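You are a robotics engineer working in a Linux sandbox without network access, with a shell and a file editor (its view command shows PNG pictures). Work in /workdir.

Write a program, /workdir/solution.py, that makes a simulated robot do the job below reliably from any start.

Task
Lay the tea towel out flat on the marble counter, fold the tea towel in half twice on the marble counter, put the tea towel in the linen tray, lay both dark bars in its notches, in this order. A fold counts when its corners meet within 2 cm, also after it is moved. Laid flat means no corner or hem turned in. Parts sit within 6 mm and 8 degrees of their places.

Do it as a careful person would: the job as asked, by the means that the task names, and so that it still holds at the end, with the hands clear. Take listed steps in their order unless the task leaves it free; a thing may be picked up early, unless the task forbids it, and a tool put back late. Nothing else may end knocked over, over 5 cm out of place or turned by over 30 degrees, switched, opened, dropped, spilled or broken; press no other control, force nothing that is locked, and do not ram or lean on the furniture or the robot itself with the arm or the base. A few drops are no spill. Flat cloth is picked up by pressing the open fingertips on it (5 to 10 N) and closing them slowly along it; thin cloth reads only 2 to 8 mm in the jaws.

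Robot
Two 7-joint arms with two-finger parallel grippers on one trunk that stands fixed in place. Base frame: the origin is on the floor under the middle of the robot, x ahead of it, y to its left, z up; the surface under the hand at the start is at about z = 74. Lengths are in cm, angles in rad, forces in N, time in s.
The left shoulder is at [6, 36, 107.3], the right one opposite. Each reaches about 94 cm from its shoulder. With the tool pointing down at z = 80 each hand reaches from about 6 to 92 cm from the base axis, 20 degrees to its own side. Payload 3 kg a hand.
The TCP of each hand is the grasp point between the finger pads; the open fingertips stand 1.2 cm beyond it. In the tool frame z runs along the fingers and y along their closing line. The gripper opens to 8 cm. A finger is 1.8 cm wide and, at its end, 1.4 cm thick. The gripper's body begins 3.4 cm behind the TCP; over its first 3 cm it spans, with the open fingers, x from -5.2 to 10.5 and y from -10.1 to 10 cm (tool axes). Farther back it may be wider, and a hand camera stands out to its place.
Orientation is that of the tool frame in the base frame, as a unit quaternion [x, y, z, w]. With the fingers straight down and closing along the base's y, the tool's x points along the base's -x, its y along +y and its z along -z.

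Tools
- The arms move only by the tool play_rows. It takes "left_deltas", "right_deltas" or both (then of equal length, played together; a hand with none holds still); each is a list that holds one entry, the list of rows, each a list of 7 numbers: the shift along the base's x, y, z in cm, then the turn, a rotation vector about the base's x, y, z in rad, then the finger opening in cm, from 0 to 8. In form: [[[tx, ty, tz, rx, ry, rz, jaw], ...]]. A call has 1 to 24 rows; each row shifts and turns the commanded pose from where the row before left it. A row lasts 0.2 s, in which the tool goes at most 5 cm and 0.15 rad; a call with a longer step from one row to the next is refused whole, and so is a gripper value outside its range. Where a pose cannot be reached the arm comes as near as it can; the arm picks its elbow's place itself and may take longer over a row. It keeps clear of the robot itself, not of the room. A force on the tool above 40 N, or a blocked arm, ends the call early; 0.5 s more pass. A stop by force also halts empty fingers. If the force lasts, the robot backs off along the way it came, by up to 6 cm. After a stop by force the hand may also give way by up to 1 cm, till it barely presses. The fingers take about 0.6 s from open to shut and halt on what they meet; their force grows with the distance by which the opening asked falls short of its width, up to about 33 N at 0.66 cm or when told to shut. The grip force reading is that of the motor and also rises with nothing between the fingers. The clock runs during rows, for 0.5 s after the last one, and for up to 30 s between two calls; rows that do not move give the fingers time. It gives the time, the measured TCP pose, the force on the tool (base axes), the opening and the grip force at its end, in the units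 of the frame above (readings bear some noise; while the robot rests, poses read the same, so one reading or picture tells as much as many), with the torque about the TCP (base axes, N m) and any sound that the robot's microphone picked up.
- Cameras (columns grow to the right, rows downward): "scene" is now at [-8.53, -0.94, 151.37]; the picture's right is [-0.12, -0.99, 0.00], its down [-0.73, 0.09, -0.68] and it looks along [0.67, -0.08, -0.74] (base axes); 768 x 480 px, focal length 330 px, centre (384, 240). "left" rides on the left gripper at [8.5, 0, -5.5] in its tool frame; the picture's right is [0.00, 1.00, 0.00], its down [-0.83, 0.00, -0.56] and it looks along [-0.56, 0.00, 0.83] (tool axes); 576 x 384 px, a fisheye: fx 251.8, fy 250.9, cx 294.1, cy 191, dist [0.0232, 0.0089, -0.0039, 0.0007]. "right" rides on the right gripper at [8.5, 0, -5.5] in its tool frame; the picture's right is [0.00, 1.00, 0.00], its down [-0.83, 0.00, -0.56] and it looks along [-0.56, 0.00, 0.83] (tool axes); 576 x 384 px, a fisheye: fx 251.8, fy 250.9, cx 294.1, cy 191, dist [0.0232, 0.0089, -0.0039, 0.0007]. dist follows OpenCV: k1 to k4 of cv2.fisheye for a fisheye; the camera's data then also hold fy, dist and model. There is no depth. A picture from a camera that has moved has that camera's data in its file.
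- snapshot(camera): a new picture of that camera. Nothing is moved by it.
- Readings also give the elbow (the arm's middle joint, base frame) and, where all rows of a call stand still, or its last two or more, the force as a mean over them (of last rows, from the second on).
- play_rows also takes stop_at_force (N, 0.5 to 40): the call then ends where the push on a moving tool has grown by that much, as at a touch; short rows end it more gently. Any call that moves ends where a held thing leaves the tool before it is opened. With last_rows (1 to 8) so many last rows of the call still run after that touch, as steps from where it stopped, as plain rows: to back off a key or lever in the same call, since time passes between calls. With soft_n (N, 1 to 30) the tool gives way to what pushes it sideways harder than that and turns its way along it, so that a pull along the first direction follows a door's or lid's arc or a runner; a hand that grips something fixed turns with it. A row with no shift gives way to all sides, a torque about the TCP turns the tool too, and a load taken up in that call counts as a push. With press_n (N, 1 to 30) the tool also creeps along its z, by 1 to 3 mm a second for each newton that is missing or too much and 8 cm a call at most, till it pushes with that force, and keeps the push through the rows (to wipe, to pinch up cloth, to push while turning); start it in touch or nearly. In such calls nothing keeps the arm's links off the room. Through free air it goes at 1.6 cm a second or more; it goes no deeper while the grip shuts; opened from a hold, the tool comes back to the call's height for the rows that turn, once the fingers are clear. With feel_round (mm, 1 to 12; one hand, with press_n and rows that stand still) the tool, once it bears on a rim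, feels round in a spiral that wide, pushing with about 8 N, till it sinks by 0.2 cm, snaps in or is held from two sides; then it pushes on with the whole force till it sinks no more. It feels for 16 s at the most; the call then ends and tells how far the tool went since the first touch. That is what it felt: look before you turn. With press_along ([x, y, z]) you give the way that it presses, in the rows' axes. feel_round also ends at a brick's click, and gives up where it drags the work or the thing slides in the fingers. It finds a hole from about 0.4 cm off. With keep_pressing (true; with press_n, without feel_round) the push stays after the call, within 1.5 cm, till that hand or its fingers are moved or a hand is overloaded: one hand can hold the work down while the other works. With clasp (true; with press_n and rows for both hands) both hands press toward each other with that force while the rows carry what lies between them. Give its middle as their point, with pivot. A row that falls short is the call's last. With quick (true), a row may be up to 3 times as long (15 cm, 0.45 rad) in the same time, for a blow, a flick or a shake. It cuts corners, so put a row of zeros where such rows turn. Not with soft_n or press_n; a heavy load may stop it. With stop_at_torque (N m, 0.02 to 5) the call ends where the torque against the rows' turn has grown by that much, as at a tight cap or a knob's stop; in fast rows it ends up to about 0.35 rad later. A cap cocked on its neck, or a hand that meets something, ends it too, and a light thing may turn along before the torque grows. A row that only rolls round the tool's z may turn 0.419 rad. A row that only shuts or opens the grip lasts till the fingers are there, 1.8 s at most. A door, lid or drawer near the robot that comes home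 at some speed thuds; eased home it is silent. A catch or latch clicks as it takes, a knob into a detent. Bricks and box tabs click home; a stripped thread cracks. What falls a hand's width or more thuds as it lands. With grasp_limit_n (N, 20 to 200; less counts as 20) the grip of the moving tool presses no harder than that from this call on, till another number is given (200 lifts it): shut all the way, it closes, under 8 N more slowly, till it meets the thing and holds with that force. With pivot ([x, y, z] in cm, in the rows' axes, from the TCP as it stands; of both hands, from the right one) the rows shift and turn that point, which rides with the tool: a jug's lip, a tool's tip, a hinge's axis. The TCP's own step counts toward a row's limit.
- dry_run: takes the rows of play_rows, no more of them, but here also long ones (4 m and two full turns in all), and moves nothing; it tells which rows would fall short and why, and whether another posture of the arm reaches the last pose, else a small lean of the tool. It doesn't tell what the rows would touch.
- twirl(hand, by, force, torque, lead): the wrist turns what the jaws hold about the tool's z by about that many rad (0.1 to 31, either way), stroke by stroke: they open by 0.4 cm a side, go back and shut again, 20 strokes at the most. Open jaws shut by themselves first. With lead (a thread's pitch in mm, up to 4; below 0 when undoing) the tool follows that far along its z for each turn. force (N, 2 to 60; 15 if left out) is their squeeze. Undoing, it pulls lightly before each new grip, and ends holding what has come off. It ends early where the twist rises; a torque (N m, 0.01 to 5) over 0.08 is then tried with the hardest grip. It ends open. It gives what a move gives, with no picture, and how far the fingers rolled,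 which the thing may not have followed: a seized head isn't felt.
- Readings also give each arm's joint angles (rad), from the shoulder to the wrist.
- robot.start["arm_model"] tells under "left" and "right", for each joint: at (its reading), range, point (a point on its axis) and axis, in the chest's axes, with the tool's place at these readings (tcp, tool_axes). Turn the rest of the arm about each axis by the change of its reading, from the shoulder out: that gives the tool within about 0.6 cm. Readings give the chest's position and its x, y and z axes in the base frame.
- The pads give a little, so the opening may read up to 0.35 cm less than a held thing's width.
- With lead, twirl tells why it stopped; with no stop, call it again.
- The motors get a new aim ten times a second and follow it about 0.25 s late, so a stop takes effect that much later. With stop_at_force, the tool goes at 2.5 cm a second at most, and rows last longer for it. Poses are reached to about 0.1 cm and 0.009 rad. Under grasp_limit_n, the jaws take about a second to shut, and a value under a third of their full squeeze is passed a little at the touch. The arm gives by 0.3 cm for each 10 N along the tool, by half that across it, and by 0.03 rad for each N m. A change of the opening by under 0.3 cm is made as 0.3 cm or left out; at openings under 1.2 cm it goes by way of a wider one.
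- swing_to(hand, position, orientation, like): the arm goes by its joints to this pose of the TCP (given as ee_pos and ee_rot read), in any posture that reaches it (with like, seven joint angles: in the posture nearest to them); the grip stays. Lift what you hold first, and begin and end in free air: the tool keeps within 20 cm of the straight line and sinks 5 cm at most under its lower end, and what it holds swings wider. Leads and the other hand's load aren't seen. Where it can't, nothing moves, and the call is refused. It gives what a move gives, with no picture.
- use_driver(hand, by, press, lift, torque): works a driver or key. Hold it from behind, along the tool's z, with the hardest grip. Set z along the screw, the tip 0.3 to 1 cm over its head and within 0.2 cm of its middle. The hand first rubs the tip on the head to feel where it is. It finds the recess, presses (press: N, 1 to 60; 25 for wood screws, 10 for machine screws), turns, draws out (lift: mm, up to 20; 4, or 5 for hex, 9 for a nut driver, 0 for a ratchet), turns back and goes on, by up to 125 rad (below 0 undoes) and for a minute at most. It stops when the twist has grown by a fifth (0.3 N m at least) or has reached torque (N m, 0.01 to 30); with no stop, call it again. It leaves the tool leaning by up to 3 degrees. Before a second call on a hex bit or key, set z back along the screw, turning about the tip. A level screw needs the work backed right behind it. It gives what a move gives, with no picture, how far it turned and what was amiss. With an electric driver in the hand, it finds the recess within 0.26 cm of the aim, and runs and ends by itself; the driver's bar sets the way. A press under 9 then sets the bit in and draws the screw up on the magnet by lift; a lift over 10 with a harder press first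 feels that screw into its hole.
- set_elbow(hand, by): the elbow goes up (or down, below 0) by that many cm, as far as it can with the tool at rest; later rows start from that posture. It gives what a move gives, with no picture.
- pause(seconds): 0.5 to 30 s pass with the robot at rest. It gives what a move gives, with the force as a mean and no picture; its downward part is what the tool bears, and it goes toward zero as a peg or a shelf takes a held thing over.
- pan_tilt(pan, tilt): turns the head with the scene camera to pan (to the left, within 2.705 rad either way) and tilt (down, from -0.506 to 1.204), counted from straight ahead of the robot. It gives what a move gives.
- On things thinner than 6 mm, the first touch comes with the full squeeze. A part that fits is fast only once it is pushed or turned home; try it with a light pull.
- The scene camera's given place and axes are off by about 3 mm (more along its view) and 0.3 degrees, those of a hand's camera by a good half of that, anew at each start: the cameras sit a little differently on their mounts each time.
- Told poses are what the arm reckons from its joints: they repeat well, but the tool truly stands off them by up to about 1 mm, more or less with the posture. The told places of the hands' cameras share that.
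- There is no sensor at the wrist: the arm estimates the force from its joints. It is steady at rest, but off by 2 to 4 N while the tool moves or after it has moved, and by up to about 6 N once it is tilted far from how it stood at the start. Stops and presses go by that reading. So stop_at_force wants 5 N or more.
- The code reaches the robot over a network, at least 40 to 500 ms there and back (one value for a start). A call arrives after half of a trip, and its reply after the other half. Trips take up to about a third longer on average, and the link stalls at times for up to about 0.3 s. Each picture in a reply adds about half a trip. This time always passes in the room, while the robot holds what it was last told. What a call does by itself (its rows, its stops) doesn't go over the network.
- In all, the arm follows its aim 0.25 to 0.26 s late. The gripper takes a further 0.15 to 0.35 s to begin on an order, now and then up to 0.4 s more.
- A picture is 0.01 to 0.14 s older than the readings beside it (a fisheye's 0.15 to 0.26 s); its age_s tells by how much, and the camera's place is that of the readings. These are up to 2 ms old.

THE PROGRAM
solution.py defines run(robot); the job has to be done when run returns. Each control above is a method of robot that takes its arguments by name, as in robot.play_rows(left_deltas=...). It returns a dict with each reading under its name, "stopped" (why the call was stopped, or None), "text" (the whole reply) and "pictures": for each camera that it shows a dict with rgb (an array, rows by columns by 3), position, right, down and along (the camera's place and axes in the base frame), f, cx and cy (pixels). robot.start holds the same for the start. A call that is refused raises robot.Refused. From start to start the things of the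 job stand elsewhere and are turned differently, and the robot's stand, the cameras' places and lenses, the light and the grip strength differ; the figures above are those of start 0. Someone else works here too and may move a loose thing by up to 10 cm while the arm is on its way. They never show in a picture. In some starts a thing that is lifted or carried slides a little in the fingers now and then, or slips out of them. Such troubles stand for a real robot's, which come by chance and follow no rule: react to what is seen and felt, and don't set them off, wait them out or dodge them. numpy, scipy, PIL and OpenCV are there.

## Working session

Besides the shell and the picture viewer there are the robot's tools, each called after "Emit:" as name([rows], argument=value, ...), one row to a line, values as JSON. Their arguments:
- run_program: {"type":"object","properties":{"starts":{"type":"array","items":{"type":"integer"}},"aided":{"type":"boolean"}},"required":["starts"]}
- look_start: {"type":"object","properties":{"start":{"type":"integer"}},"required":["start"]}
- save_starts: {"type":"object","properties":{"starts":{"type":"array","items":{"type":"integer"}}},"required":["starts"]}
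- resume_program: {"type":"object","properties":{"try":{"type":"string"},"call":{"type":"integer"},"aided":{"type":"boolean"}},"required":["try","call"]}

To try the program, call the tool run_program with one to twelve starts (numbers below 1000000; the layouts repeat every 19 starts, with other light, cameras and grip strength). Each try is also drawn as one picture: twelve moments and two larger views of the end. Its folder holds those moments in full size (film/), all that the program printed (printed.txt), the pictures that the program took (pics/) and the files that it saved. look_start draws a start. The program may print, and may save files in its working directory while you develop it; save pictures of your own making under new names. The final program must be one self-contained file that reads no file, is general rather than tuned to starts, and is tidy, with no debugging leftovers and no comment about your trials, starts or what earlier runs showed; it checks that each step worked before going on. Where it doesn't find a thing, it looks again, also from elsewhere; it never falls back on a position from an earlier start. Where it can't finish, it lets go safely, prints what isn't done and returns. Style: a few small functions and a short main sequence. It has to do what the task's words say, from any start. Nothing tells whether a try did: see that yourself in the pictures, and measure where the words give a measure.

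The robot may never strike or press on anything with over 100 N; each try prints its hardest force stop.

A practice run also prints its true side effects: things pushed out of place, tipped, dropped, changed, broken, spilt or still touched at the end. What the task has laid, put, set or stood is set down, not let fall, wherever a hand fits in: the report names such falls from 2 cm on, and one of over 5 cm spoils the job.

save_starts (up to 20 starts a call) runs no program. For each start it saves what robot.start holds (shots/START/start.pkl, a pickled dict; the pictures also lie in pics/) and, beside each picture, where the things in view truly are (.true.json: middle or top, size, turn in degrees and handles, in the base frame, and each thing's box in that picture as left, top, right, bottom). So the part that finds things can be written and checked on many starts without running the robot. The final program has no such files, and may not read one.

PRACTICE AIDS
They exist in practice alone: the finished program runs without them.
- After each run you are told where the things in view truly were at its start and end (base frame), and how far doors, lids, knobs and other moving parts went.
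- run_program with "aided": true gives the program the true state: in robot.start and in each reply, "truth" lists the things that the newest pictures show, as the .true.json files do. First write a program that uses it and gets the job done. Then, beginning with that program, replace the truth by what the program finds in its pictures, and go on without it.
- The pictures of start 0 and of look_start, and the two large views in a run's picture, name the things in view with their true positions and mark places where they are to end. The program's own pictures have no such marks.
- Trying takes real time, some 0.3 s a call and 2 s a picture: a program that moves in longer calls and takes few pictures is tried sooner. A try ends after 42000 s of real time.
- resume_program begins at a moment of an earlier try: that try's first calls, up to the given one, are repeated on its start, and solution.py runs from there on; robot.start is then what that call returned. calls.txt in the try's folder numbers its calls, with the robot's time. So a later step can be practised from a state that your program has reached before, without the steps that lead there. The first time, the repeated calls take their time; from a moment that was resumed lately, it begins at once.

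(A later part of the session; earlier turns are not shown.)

Emit:
run_program(starts=[242,243,244,245,246,247,248,249,250,251,252,253], aided=true)

```text
start 242: the program ran to its end; ended at 525 s after 255 calls; force stops 0; side effects: none; picture: runs/067_start242/film.png
truly, at the start (base frame, cm): tea towel middle [61.7, 40.0, 75.9], its own corners [[45.5, 37.3, 74.1], [60.0, 33.6, 74.1], [71.1, 49.2, 74.1], [65.2, 47.1, 75.0]], 23% lying open; marble counter top [74.9, 6.0, 74.0], turned 90.0 degrees; linen tray top [73.5, -32.0, 74.8], turned -90.0 degrees; dark bar middle [50.5, -26.4, 74.8], turned -93.0 degrees; dark bar middle [54.5, -30.7, 74.8], turned -90.0 degrees; linen tray middle [73.5, -32.0, 76.3], turned -90.0 degrees; mailer leaflet middle [89.5, 16.8, 88.7], turned -84.0 degrees
truly, at the end (base frame, cm): tea towel middle [72.8, -30.5, 75.4], its own corners [[61.1, -23.5, 76.3], [60.6, -23.6, 75.3], [60.6, -23.4, 75.2], [62.5, -24.2, 76.9]], 24% lying open; marble counter top [74.9, 6.0, 74.0], turned 90.0 degrees; linen tray top [73.2, -32.0, 74.8], turned -90.0 degrees; dark bar middle [79.1, -32.2, 78.0], turned -90.0 degrees; dark bar middle [67.2, -31.9, 78.0], turned -90.0 degrees; linen tray middle [73.2, -32.0, 76.3], turned -90.0 degrees; hopper lid middle [80.5, -53.3, 74.7], turned -90.0 degrees; copper hopper middle [70.5, -57.8, 76.3], turned -90.0 degrees; grounds drawer middle [56.4, -57.8, 76.3], turned -90.0 degrees; wing nut middle [55.0, 62.5, 75.2], turned -120.0 degrees; ring burr middle [79.5, -63.3, 75.1], turned -20.0 degrees; thick washer middle [66.5, 63.5, 74.4], turned -90.0 degrees; wing nut middle [59.5, 69.5, 75.2], turned -70.0 degrees; pusher block middle [74.0, 62.5, 75.8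], turned -90.0 degrees; thick washer middle [67.5, 70.0, 74.4], turned -90.0 degrees; follower disc middle [78.0, 70.0, 75.8], turned -90.0 degrees
truly, parts that move: blue mailer left inner wall turns from 90 (shut) to 0 (open) degrees: -0 at the start, -0 to -0 on the way, -0 at the end; blue mailer left wall top turns from 90 (shut) to 0 (open) degrees: -0 at the start, -0 to -0 on the way, -0 at the end; blue mailer left outer wall turns from 90 (shut) to 0 (open) degrees: -0 at the start, -0 to -0 on the way, -0 at the end; blue mailer left front ear turns from 90 (shut) to 0 (open) degrees: -0 at the start, -0 to -0 on the way, -0 at the end; blue mailer front wall turns from 90 (shut) to 0 (open) degrees: 0 at the start, 0 to 0 on the way, 0 at the end

start 243: the program ran to its end; ended at 302 s after 146 calls; force stops 0; side effects: none; picture: runs/067_start243/film.png
truly, at the start (base frame, cm): tea towel middle [73.4, 42.6, 76.2], its own corners [[57.6, 40.1, 74.1], [70.2, 35.9, 74.1], [83.6, 50.1, 74.1], [77.6, 47.2, 78.1]], 21% lying open; marble counter top [79.9, 6.0, 74.0], turned 90.0 degrees; linen tray top [78.5, -32.0, 74.8], turned -90.0 degrees; dark bar middle [55.4, -19.7, 74.8], turned -96.0 degrees; dark bar middle [61.2, -32.0, 74.8], turned -91.0 degrees; linen tray middle [78.5, -32.0, 76.3], turned -90.0 degrees; grounds drawer middle [61.4, -57.8, 76.3], turned -90.0 degrees
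truly, at the end (base frame, cm): tea towel middle [77.6, -31.1, 75.4], its own corners [[67.0, -22.2, 75.8], [67.7, -21.5, 75.3], [67.4, -21.6, 75.3], [68.1, -22.2, 76.0]], 25% lying open; marble counter top [79.9, 6.0, 74.0], turned 90.0 degrees; linen tray top [78.6, -32.0, 74.8], turned -90.0 degrees; dark bar middle [84.6, -32.1, 78.0], turned -90.0 degrees; dark bar middle [72.6, -32.0, 78.0], turned -90.0 degrees; linen tray middle [78.6, -32.0, 76.3], turned -90.0 degrees; hopper lid middle [85.5, -53.3, 74.7], turned -90.0 degrees; copper hopper middle [75.5, -57.8, 76.3], turned -90.0 degrees; grounds drawer middle [61.4, -57.8, 76.3], turned -90.0 degrees; wing nut middle [60.0, 62.5, 75.2], turned -120.0 degrees; thick washer middle [71.5, 63.5, 74.4], turned -90.0 degrees; ring burr middle [84.5, -63.3, 75.1], turned -20.0 degrees; wing nut middle [64.5, 69.5, 75.2], turned -70.0 degrees; pusher block middle [79.0, 62.5, 75.8], turned -90.0 degrees; thick washer middle [72.5, 70.0, 74.4], turned -90.0 degrees; mailer leaflet middle [96.9, 2.9, 88.7], turned -102.0 degrees
truly, parts that move: blue mailer left inner wall turns from 90 (shut) to 0 (open) degrees: -0 at the start, -0 to -0 on the way, -0 at the end; blue mailer left wall top turns from 90 (shut) to 0 (open) degrees: -0 at the start, -0 to -0 on the way, -0 at the end; blue mailer left outer wall turns from 90 (shut) to 0 (open) degrees: -0 at the start, -0 to -0 on the way, -0 at the end; blue mailer left front ear turns from 90 (shut) to 0 (open) degrees: -0 at the start, -0 to -0 on the way, -0 at the end; blue mailer front wall turns from 90 (shut) to 0 (open) degrees: 0 at the start, 0 to 0 on the way, 0 at the end; blue mailer right front ear turns from 90 (shut) to 0 (open) degrees: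 -0 at the start, -0 to -0 on the way, -0 at the end; blue mailer right outer wall turns from 90 (shut) to 0 (open) degrees: -0 at the start, -0 to -0 on the way, -0 at the end

start 244: the program ran to its end; ended at 218 s after 110 calls; force stops 0; side effects: none; picture: runs/067_start244/film.png
truly, at the start (base frame, cm): tea towel middle [75.2, 31.8, 76.0], its own corners [[59.0, 34.9, 74.1], [70.8, 25.8, 74.1], [86.5, 35.0, 74.1], [82.3, 37.4, 74.1]], 23% lying open; marble counter top [75.0, -4.0, 74.0], turned 90.0 degrees; linen tray top [73.5, -42.0, 74.8], turned -90.0 degrees; dark bar middle [48.3, -41.6, 74.8], turned -94.0 degrees; dark bar middle [54.2, -33.8, 74.8], turned -98.0 degrees; linen tray middle [73.5, -42.0, 76.3], turned -90.0 degrees; wing nut middle [55.0, 52.5, 75.2], turned -120.0 degrees
truly, at the end (base frame, cm): tea towel middle [72.0, -41.1, 75.5], its own corners [[60.4, -33.8, 75.7], [60.3, -33.6, 75.2], [60.2, -33.1, 75.0], [61.3, -34.1, 75.9]], 22% lying open; marble counter top [75.0, -4.0, 74.0], turned 90.0 degrees; linen tray top [73.5, -42.0, 74.8], turned -90.0 degrees; dark bar middle [48.3, -41.6, 74.8], turned -94.0 degrees; dark bar middle [54.2, -33.8, 74.8], turned -98.0 degrees; wing nut middle [55.0, 52.5, 75.2], turned -120.0 degrees; thick washer middle [66.5, 53.5, 74.4], turned -90.0 degrees; wing nut middle [59.5, 59.5, 75.2], turned -70.0 degrees; linen tray middle [73.5, -42.0, 76.3], turned -90.0 degrees; pusher block middle [74.0, 52.5, 75.8], turned -90.0 degrees; thick washer middle [67.5, 60.0, 74.4], turned -90.0 degrees; follower disc middle [78.0, 60.0, 75.8], turned -90.0 degrees
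truly, parts that move: blue mailer left inner wall turns from 90 (shut) to 0 (open) degrees: -0 at the start, -0 to -0 on the way, -0 at the end; blue mailer left front ear turns from 90 (shut) to 0 (open) degrees: -0 at the start, -0 to -0 on the way, -0 at the end; blue mailer left outer wall turns from 90 (shut) to 0 (open) degrees: -0 at the start, -0 to -0 on the way, -0 at the end; blue mailer front wall turns from 90 (shut) to 0 (open) degrees: -0 at the start, -0 to -0 on the way, -0 at the end; blue mailer right front ear turns from 90 (shut) to 0 (open) degrees: -0 at the start, -0 to -0 on the way, -0 at the end; blue mailer right outer wall turns from 90 (shut) to 0 (open) degrees: -0 at the start, -0 to -0 on the way, -0 at the end; blue mailer right inner wall turns from 90 (shut) to 0 (open) degrees: -0 at the start, -0 to -0 on the way, -0 at the end

start 245: the program ran to its end; ended at 314 s after 148 calls; force stops 0; side effects: none; picture: runs/067_start245/film.png
truly, at the start (base frame, cm): tea towel middle [60.0, 28.2, 76.1], its own corners [[44.4, 31.5, 74.1], [56.0, 22.7, 74.1], [70.5, 32.5, 74.1], [65.5, 33.4, 78.6]], 22% lying open; marble counter top [70.0, -4.0, 74.0], turned 90.0 degrees; linen tray top [68.5, -42.0, 74.8], turned -90.0 degrees; dark bar middle [45.0, -40.8, 74.8], turned -95.0 degrees; dark bar middle [50.9, -41.0, 74.8], turned 92.0 degrees; mailer leaflet middle [86.6, 6.6, 88.7], turned -77.0 degrees; linen tray middle [68.5, -42.0, 76.3], turned -90.0 degrees; pusher block middle [69.0, 52.5, 75.8], turned -90.0 degrees; thick washer middle [61.5, 53.5, 74.4], turned -90.0 degrees; grounds drawer middle [51.4, -67.8, 76.3], turned -90.0 degrees; wing nut middle [50.0, 52.5, 75.2], turned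 -120.0 degrees
truly, at the end (base frame, cm): tea towel middle [67.3, -41.0, 75.7], its own corners [[56.3, -33.0, 75.8], [56.2, -32.9, 75.1], [56.0, -32.7, 74.9], [57.2, -33.2, 76.0]], 24% lying open; marble counter top [70.0, -4.0, 74.0], turned 90.0 degrees; linen tray top [68.5, -42.0, 74.8], turned -90.0 degrees; dark bar middle [74.4, -42.2, 78.0], turned -90.0 degrees; dark bar middle [62.4, -42.1, 78.0], turned 90.0 degrees; linen tray middle [68.5, -42.0, 76.3], turned -90.0 degrees; hopper lid middle [75.5, -63.3, 74.7], turned -90.0 degrees; copper hopper middle [65.5, -67.8, 76.3], turned -90.0 degrees; wing nut middle [50.0, 52.5, 75.2], turned -120.0 degrees; grounds drawer middle [51.4, -67.8, 76.3], turned -90.0 degrees; thick washer middle [61.5, 53.5, 74.4], turned -90.0 degrees; ring burr middle [74.5, -73.3, 75.1], turned -20.0 degrees; wing nut middle [54.5, 59.5, 75.2], turned -70.0 degrees; pusher block middle [69.0, 52.5, 75.8], turned -90.0 degrees; thick washer middle [62.5, 60.0, 74.4], turned -90.0 degrees; follower disc middle [73.0, 60.0, 75.8], turned -90.0 degrees
truly, parts that move: blue mailer left inner wall turns from 90 (shut) to 0 (open) degrees: -0 at the start, -0 to -0 on the way, -0 at the end; blue mailer left outer wall turns from 90 (shut) to 0 (open) degrees: -0 at the start, -0 to -0 on the way, -0 at the end; blue mailer left front ear turns from 90 (shut) to 0 (open) degrees: -0 at the start, -0 to -0 on the way, -0 at the end; blue mailer front wall turns from 90 (shut) to 0 (open) degrees: 0 at the start, 0 to 0 on the way, 0 at the end

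start 246: the program ran to its end; ended at 249 s after 110 calls; force stops 0; side effects: none; picture: runs/067_start246/film.png
truly, at the start (base frame, cm): tea towel middle [65.3, 27.7, 76.3], its own corners [[49.5, 24.2, 74.1], [63.8, 21.2, 74.1], [73.7, 34.7, 74.1], [64.4, 26.8, 80.0]], 20% lying open; marble counter top [74.9, -4.0, 74.0], turned 90.0 degrees; linen tray top [73.5, -42.0, 74.8], turned -90.0 degrees; dark bar middle [49.6, -42.7, 74.8], turned -96.0 degrees; dark bar middle [55.5, -33.6, 74.8], turned -87.0 degrees; mailer leaflet middle [96.8, -5.2, 88.7], turned -86.0 degrees; linen tray middle [73.5, -42.0, 76.3], turned -90.0 degrees
truly, at the end (base frame, cm): tea towel middle [71.9, -41.0, 75.7], its own corners [[60.8, -33.3, 75.7], [60.9, -32.6, 75.1], [60.6, -32.5, 74.9], [61.6, -33.4, 76.0]], 23% lying open; marble counter top [74.9, -4.0, 74.0], turned 90.0 degrees; linen tray top [73.5, -42.0, 74.8], turned -90.0 degrees; dark bar middle [49.6, -42.7, 74.8], turned -96.0 degrees; dark bar middle [55.5, -33.6, 74.8], turned -87.0 degrees; wing nut middle [55.0, 52.5, 75.2], turned -120.0 degrees; thick washer middle [66.5, 53.5, 74.4], turned -90.0 degrees; wing nut middle [59.5, 59.5, 75.2], turned -70.0 degrees; linen tray middle [73.5, -42.0, 76.3], turned -90.0 degrees; pusher block middle [74.0, 52.5, 75.8], turned -90.0 degrees; thick washer middle [67.5, 60.0, 74.4], turned -90.0 degrees; follower disc middle [78.0, 60.0, 75.8], turned -90.0 degrees
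truly, parts that move: blue mailer front wall turns from 90 (shut) to 0 (open) degrees: 0 at the start, 0 to 0 on the way, 0 at the end; blue mailer right front ear turns from 90 (shut) to 0 (open) degrees: -0 at the start, -0 to -0 on the way, -0 at the end

start 247: the program ran to its end; ended at 358 s after 183 calls; force stops 0; side effects: none; picture: runs/067_start247/film.png
truly, at the start (base frame, cm): tea towel middle [66.6, 24.0, 76.1], its own corners [[51.0, 19.4, 74.1], [65.8, 16.9, 74.1], [74.7, 32.6, 74.1], [68.4, 25.5, 81.4]], 22% lying open; marble counter top [75.0, -9.0, 74.0], turned 90.0 degrees; linen tray top [73.5, -47.0, 74.8], turned -90.0 degrees; dark bar middle [51.5, -42.7, 74.8], turned -93.0 degrees; dark bar middle [56.5, -46.5, 74.8], turned -92.0 degrees; linen tray middle [73.5, -47.0, 76.3], turned -90.0 degrees; grounds drawer middle [56.4, -72.8, 76.3], turned -90.0 degrees; wing nut middle [55.0, 47.5, 75.2], turned -120.0 degrees; copper hopper middle [70.5, -72.8, 76.3], turned -90.0 degrees
truly, at the end (base frame, cm): tea towel middle [72.7, -46.1, 75.5], its own corners [[60.9, -38.7, 75.9], [61.6, -38.0, 75.1], [61.3, -37.7, 74.9], [62.4, -38.2, 76.2]], 24% lying open; marble counter top [75.0, -9.0, 74.0], turned 90.0 degrees; linen tray top [73.5, -47.0, 74.8], turned -90.0 degrees; dark bar middle [79.5, -47.0, 78.0], turned -90.0 degrees; dark bar middle [67.4, -47.0, 78.0], turned -90.0 degrees; linen tray middle [73.5, -47.0, 76.3], turned -90.0 degrees; hopper lid middle [80.5, -68.3, 74.7], turned -90.0 degrees; copper hopper middle [70.5, -72.8, 76.3], turned -90.0 degrees; wing nut middle [55.0, 47.5, 75.2], turned -120.0 degrees; grounds drawer middle [56.4, -72.8, 76.3], turned -90.0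 degrees; thick washer middle [66.5, 48.5, 74.4], turned -90.0 degrees; ring burr middle [79.5, -78.3, 75.1], turned -20.0 degrees; wing nut middle [59.5, 54.5, 75.2], turned -70.0 degrees; pusher block middle [74.0, 47.5, 75.8], turned -90.0 degrees; thick washer middle [67.5, 55.0, 74.4], turned -90.0 degrees; follower disc middle [78.0, 55.0, 75.8], turned -90.0 degrees
truly, parts that move: blue mailer left inner wall turns from 90 (shut) to 0 (open) degrees: -0 at the start, -0 to -0 on the way, -0 at the end; blue mailer left front ear turns from 90 (shut) to 0 (open) degrees: -0 at the start, -0 to -0 on the way, -0 at the end; blue mailer front wall turns from 90 (shut) to 0 (open) degrees: 0 at the start, 0 to 0 on the way, 0 at the end

start 248: the program ran to its end; ended at 349 s after 170 calls; force stops 2, the hardest at 40 N; side effects: none; picture: runs/067_start248/film.png
truly, at the start (base frame, cm): tea towel middle [62.6, 39.8, 76.1], its own corners [[47.0, 38.2, 74.1], [60.8, 33.1, 74.1], [70.7, 48.0, 74.1], [62.8, 39.2, 79.0]], 21% lying open; marble counter top [64.9, 1.0, 74.0], turned 90.0 degrees; linen tray top [63.5, -37.0, 74.8], turned -90.0 degrees; dark bar middle [41.1, -30.3, 74.8], turned -88.0 degrees; dark bar middle [45.9, -35.5, 74.8], turned -91.0 degrees; linen tray middle [63.5, -37.0, 76.3], turned -90.0 degrees; mailer leaflet middle [78.6, 12.9, 88.7], turned -93.0 degrees; copper hopper middle [60.5, -62.8, 76.3], turned -90.0 degrees; hopper lid middle [70.5, -58.3, 74.7], turned -90.0 degrees
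truly, at the end (base frame, cm): tea towel middle [61.9, -35.6, 75.1], its own corners [[51.1, -27.3, 76.1], [51.1, -27.1, 75.1], [51.0, -26.9, 74.9], [51.8, -27.5, 76.7]], 26% lying open; marble counter top [64.9, 1.0, 74.0], turned 90.0 degrees; linen tray top [63.5, -37.0, 74.8], turned -90.0 degrees; dark bar middle [69.6, -37.1, 78.0], turned -90.0 degrees; dark bar middle [57.5, -36.9, 78.0], turned -90.0 degrees; linen tray middle [63.5, -37.0, 76.3], turned -90.0 degrees; hopper lid middle [70.5, -58.3, 74.7], turned -90.0 degrees; copper hopper middle [60.5, -62.8, 76.3], turned -90.0 degrees; wing nut middle [45.0, 57.5, 75.2], turned -120.0 degrees; grounds drawer middle [46.4, -62.8, 76.3], turned -90.0 degrees; thick washer middle [56.5, 58.5, 74.4], turned -90.0 degrees; wing nut middle [49.5, 64.5, 75.2], turned -70.0 degrees; ring burr middle [69.5, -68.3, 75.1], turned -20.0 degrees; pusher block middle [64.0, 57.5, 75.8], turned -90.0 degrees; thick washer middle [57.5, 65.0, 74.4], turned -90.0 degrees; follower disc middle [68.0, 65.0, 75.8], turned -90.0 degrees
truly, parts that move: blue mailer left inner wall turns from 90 (shut) to 0 (open) degrees: -0 at the start, -0 to -0 on the way, -0 at the end; blue mailer left outer wall turns from 90 (shut) to 0 (open) degrees: -0 at the start, -0 to -0 on the way, -0 at the end; blue mailer left front ear turns from 90 (shut) to 0 (open) degrees: -0 at the start, -0 to -0 on the way, -0 at the end; blue mailer front wall turns from 90 (shut) to 0 (open) degrees: 0 at the start, 0 to 0 on the way, 0 at the end

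start 249: the program ran to its end; ended at 586 s after 254 calls; force stops 0; side effects: none; picture: runs/067_start249/film.png
truly, at the start (base frame, cm): tea towel middle [63.0, 27.7, 75.9], its own corners [[47.1, 24.6, 74.1], [60.1, 20.2, 74.1], [71.7, 35.6, 74.1], [67.3, 35.7, 74.7]], 21% lying open; marble counter top [70.0, -4.0, 74.0], turned 90.0 degrees; linen tray top [68.5, -42.0, 74.8], turned -90.0 degrees; dark bar middle [45.6, -32.1, 74.8], turned -95.0 degrees; dark bar middle [50.4, -37.3, 74.8], turned -91.0 degrees; linen tray middle [68.5, -42.0, 76.3], turned -90.0 degrees; wing nut middle [50.0, 52.5, 75.2], turned -120.0 degrees; thick washer middle [61.5, 53.5, 74.4], turned -90.0 degrees; pusher block middle [69.0, 52.5, 75.8], turned -90.0 degrees; mailer leaflet middle [86.4, -1.4, 88.7], turned -93.0 degrees
truly, at the end (base frame, cm): tea towel middle [60.7, 13.6, 74.2], its own corners [[43.8, -9.6, 74.3], [42.9, 35.1, 74.1], [77.2, 36.9, 74.1], [73.2, -7.9, 74.1]], 96% lying open; marble counter top [70.0, -4.0, 74.0], turned 90.0 degrees; linen tray top [68.5, -42.0, 74.8], turned -90.0 degrees; dark bar middle [45.6, -32.1, 74.8], turned -95.0 degrees; dark bar middle [50.4, -37.3, 74.8], turned -91.0 degrees; wing nut middle [50.0, 52.5, 75.2], turned -120.0 degrees; thick washer middle [61.5, 53.5, 74.4], turned -90.0 degrees; linen tray middle [68.5, -42.0, 76.3], turned -90.0 degrees; wing nut middle [54.5, 59.5, 75.2], turned -70.0 degrees; pusher block middle [69.0, 52.5, 75.8], turned -90.0 degrees; thick washer middle [62.5, 60.0, 74.4], turned -90.0 degrees; follower disc middle [73.0, 60.0, 75.8], turned -90.0 degrees
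truly, parts that move: blue mailer left front ear turns from 90 (shut) to 0 (open) degrees: -0 at the start, -0 to -0 on the way, -0 at the end; blue mailer front wall turns from 90 (shut) to 0 (open) degrees: 0 at the start, 0 to 0 on the way, 0 at the end; blue mailer right front ear turns from 90 (shut) to 0 (open) degrees: -0 at the start, -0 to -0 on the way, -0 at the end; blue mailer right outer wall turns from 90 (shut) to 0 (open) degrees: -0 at the start, -0 to -0 on the way, -0 at the end

start 250: the program ran to its end; ended at 264 s after 110 calls; force stops 0; side effects: none; picture: runs/067_start250/film.png
truly, at the start (base frame, cm): tea towel middle [62.3, 28.4, 76.2], its own corners [[47.6, 22.1, 74.1], [62.6, 21.6, 74.1], [68.8, 38.5, 74.1], [63.6, 25.6, 79.7]], 22% lying open; marble counter top [70.0, -9.0, 74.0], turned 90.0 degrees; linen tray top [68.5, -47.0, 74.8], turned -90.0 degrees; dark bar middle [43.6, -43.6, 74.8], turned -92.0 degrees; dark bar middle [49.4, -45.6, 74.8], turned -79.0 degrees; mailer leaflet middle [87.4, -3.2, 88.7], turned -86.0 degrees; pusher block middle [69.0, 47.5, 75.8], turned -90.0 degrees; thick washer middle [61.5, 48.5, 74.4], turned -90.0 degrees; wing nut middle [50.0, 47.5, 75.2], turned -120.0 degrees; linen tray middle [68.5, -47.0, 76.3], turned -90.0 degrees; thick washer middle [62.5, 55.0, 74.4], turned -90.0 degrees; wing nut middle [54.5, 54.5, 75.2], turned -70.0 degrees; follower disc middle [73.0, 55.0, 75.8], turned -90.0 degrees
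truly, at the end (base frame, cm): tea towel middle [67.1, -46.1, 75.7], its own corners [[55.7, -38.9, 75.7], [56.0, -37.8, 75.1], [55.6, -37.5, 74.9], [57.4, -38.3, 75.9]], 23% lying open; marble counter top [70.0, -9.0, 74.0], turned 90.0 degrees; linen tray top [68.5, -47.0, 74.8], turned -90.0 degrees; dark bar middle [43.6, -43.6, 74.8], turned -92.0 degrees; dark bar middle [49.4, -45.6, 74.8], turned -79.0 degrees; wing nut middle [50.0, 47.5, 75.2], turned -120.0 degrees; thick washer middle [61.5, 48.5, 74.4], turned -90.0 degrees; linen tray middle [68.5, -47.0, 76.3], turned -90.0 degrees; wing nut middle [54.5, 54.5, 75.2], turned -70.0 degrees; pusher block middle [69.0, 47.5, 75.8], turned -90.0 degrees; thick washer middle [62.5, 55.0, 74.4], turned -90.0 degrees; follower disc middle [73.0, 55.0, 75.8], turned -90.0 degrees

start 251: the program ran to its end; ended at 307 s after 152 calls; force stops 0; side effects: none; picture: runs/067_start251/film.png
truly, at the start (base frame, cm): tea towel middle [65.4, 37.1, 75.9], its own corners [[49.2, 35.3, 74.1], [64.2, 30.4, 74.1], [74.0, 45.8, 74.1], [70.2, 41.0, 75.1]], 23% lying open; marble counter top [70.0, -4.0, 74.0], turned 90.0 degrees; linen tray top [68.5, -42.0, 74.8], turned -90.0 degrees; dark bar middle [46.2, -42.7, 74.8], turned -90.0 degrees; dark bar middle [51.3, -41.4, 74.8], turned -88.0 degrees; mailer leaflet middle [87.5, -2.2, 88.7], turned -99.0 degrees; linen tray middle [68.5, -42.0, 76.3], turned -90.0 degrees
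truly, at the end (base frame, cm): tea towel middle [67.4, -41.0, 75.4], its own corners [[55.7, -33.7, 75.8], [55.8, -33.3, 75.2], [55.7, -33.0, 74.9], [57.0, -33.4, 76.1]], 25% lying open; marble counter top [70.0, -4.0, 74.0], turned 90.0 degrees; linen tray top [68.3, -42.0, 74.8], turned -90.0 degrees; dark bar middle [74.4, -42.1, 78.0], turned -90.0 degrees; dark bar middle [62.3, -42.1, 78.0], turned -90.0 degrees; linen tray middle [68.3, -42.0, 76.3], turned -90.0 degrees; hopper lid middle [75.5, -63.3, 74.7], turned -90.0 degrees; copper hopper middle [65.5, -67.8, 76.3], turned -90.0 degrees; wing nut middle [50.0, 52.5, 75.2], turned -120.0 degrees; grounds drawer middle [51.4, -67.8, 76.3], turned -90.0 degrees; thick washer middle [61.5, 53.5, 74.4], turned -90.0 degrees; ring burr middle [74.5, -73.3, 75.1], turned -20.0 degrees; wing nut middle [54.5, 59.5, 75.2], turned -70.0 degrees; pusher block middle [69.0, 52.5, 75.8], turned -90.0 degrees; thick washer middle [62.5, 60.0, 74.4], turned -90.0 degrees; follower disc middle [73.0, 60.0, 75.8], turned -90.0 degrees
truly, parts that move: blue mailer left front ear turns from 90 (shut) to 0 (open) degrees: -0 at the start, -0 to -0 on the way, -0 at the end; blue mailer front wall turns from 90 (shut) to 0 (open) degrees: 0 at the start, 0 to 0 on the way, 0 at the end; blue mailer right front ear turns from 90 (shut) to 0 (open) degrees: -0 at the start, -0 to -0 on the way, -0 at the end

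start 252: the program ran to its end; ended at 269 s after 135 calls; force stops 0; side effects: none; picture: runs/067_start252/film.png
truly, at the start (base frame, cm): tea towel middle [70.7, 23.5, 76.0], its own corners [[55.2, 24.0, 74.1], [67.8, 17.2, 74.1], [82.7, 29.5, 74.1], [75.2, 29.5, 75.4]], 21% lying open; marble counter top [74.9, -9.0, 74.0], turned 90.0 degrees; linen tray top [73.5, -47.0, 74.8], turned -90.0 degrees; dark bar middle [50.3, -46.6, 74.8], turned -90.0 degrees; dark bar middle [55.4, -50.1, 74.8], turned 94.0 degrees; mailer leaflet middle [93.9, 4.0, 88.7], turned -86.0 degrees; linen tray middle [73.5, -47.0, 76.3], turned -90.0 degrees; pusher block middle [74.0, 47.5, 75.8], turned -90.0 degrees; wing nut middle [55.0, 47.5, 75.2], turned -120.0 degrees; thick washer middle [66.5, 48.5, 74.4], turned -90.0 degrees
truly, at the end (base frame, cm): tea towel middle [74.1, -46.8, 75.4], its own corners [[62.2, -39.8, 75.6], [63.4, -38.1, 75.3], [63.1, -37.9, 74.9], [64.0, -38.8, 76.1]], 25% lying open; marble counter top [74.9, -9.0, 74.0], turned 90.0 degrees; linen tray top [73.5, -47.0, 74.8], turned -90.0 degrees; dark bar middle [79.5, -47.0, 78.0], turned -90.0 degrees; dark bar middle [67.5, -47.1, 78.0], turned 90.0 degrees; linen tray middle [73.5, -47.0, 76.3], turned -90.0 degrees; hopper lid middle [80.5, -68.3, 74.7], turned -90.0 degrees; copper hopper middle [70.5, -72.8, 76.3], turned -90.0 degrees; wing nut middle [55.0, 47.5, 75.2], turned -120.0 degrees; grounds drawer middle [56.4, -72.8, 76.3], turned -90.0 degrees; thick washer middle [66.5, 48.5, 74.4], turned -90.0 degrees; wing nut middle [59.5, 54.5, 75.2], turned -70.0 degrees; ring burr middle [79.5, -78.3, 75.1], turned -20.0 degrees; pusher block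 middle [74.0, 47.5, 75.8], turned -90.0 degrees; thick washer middle [67.5, 55.0, 74.4], turned -90.0 degrees; follower disc middle [78.0, 55.0, 75.8], turned -90.0 degrees
truly, parts that move: blue mailer left front ear turns from 90 (shut) to 0 (open) degrees: -0 at the start, -0 to -0 on the way, -0 at the end; blue mailer left outer wall turns from 90 (shut) to 0 (open) degrees: -0 at the start, -0 to -0 on the way, -0 at the end; blue mailer front wall turns from 90 (shut) to 0 (open) degrees: -0 at the start, -0 to -0 on the way, -0 at the end; blue mailer right front ear turns from 90 (shut) to 0 (open) degrees: -0 at the start, -0 to -0 on the way, -0 at the end; blue mailer right outer wall turns from 90 (shut) to 0 (open) degrees: -0 at the start, -0 to -0 on the way, -0 at the end; blue mailer right wall top turns from 90 (shut) to 0 (open) degrees: -0 at the start, -0 to -0 on the way, -0 at the end; blue mailer right inner wall turns from 90 (shut) to 0 (open) degrees: -0 at the start, -0 to -0 on the way, -0 at the end

start 253: the program ran to its end; ended at 466 s after 204 calls; force stops 0; side effects: none; picture: runs/067_start253/film.png
truly, at the start (base frame, cm): tea towel middle [59.9, 17.5, 75.9], its own corners [[44.7, 15.0, 74.1], [59.5, 10.9, 74.2], [68.0, 27.4, 74.1], [58.7, 15.3, 80.3]], 20% lying open; marble counter top [70.0, -14.0, 74.0], turned 90.0 degrees; linen tray top [68.5, -52.0, 74.8], turned -90.0 degrees; dark bar middle [44.4, -49.2, 74.8], turned -87.0 degrees; dark bar middle [49.7, -51.8, 74.8], turned -95.0 degrees; linen tray middle [68.5, -52.0, 76.3], turned -90.0 degrees; mailer leaflet middle [86.4, -7.9, 88.7], turned -98.0 degrees; wing nut middle [50.0, 42.5, 75.2], turned -120.0 degrees
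truly, at the end (base frame, cm): tea towel middle [68.3, -50.5, 75.4], its own corners [[57.5, -43.4, 77.3], [57.0, -44.8, 75.3], [56.0, -43.4, 76.1], [57.5, -43.4, 77.1]], 24% lying open; marble counter top [70.0, -14.0, 74.0], turned 90.0 degrees; linen tray top [68.6, -52.0, 74.8], turned -90.0 degrees; dark bar middle [74.7, -51.9, 78.0], turned -90.0 degrees; dark bar middle [62.7, -52.1, 78.0], turned -90.0 degrees; linen tray middle [68.6, -52.0, 76.3], turned -90.0 degrees; hopper lid middle [75.5, -73.3, 74.7], turned -90.0 degrees; copper hopper middle [65.5, -77.8, 76.3], turned -90.0 degrees; wing nut middle [50.0, 42.5, 75.2], turned -120.0 degrees; grounds drawer middle [51.4, -77.8, 76.3], turned -90.0 degrees; thick washer middle [61.5, 43.5, 74.4], turned -90.0 degrees; wing nut middle [54.5, 49.5, 75.2], turned -70.0 degrees; pusher block middle [69.0, 42.5, 75.8], turned -90.0 degrees; ring burr middle [74.5, -83.3, 75.1], turned -20.0 degrees; thick washer middle [62.5, 50.0, 74.4], turned -90.0 degrees; follower disc middle [73.0, 50.0, 75.8], turned -90.0 degrees
```

```bash
cd /workdir; for d in runs/067_*; do mkdir -p keep/$(basename $d); cp -r $d/pics keep/$(basename $d)/; done; cp -r src old/src_067; ls runs | tail -15; wc -l src/*; cat dev/i2.py
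```

```text
066_start239
066_start240
066_start241
067_start242
067_start243
067_start244
067_start245
067_start246
067_start247
067_start248
067_start249
067_start250
067_start251
067_start252
067_start253
   58 src/p0_head.py
  287 src/p1_see.py
  144 src/p2_things.py
  192 src/p3_move.py
  332 src/p4_towel.py
  156 src/p5_fold.py
  112 src/p6_bars.py
 1281 total
TRIES, ROUNDS = 1, 8
LANDING = ((30, 105.5), (29, 102), (26, 99.5), (17, 93), (10, 85), (6.5, 82, 15), (3.8, 79.4, 20))
_rest = Arms.rest
def rest(self, s):
    _rest(self, s)
    if sys._getframe(1).f_code.co_name == "put_in_tray": self.look("scene"); self.look("right")
Arms.rest = rest
```

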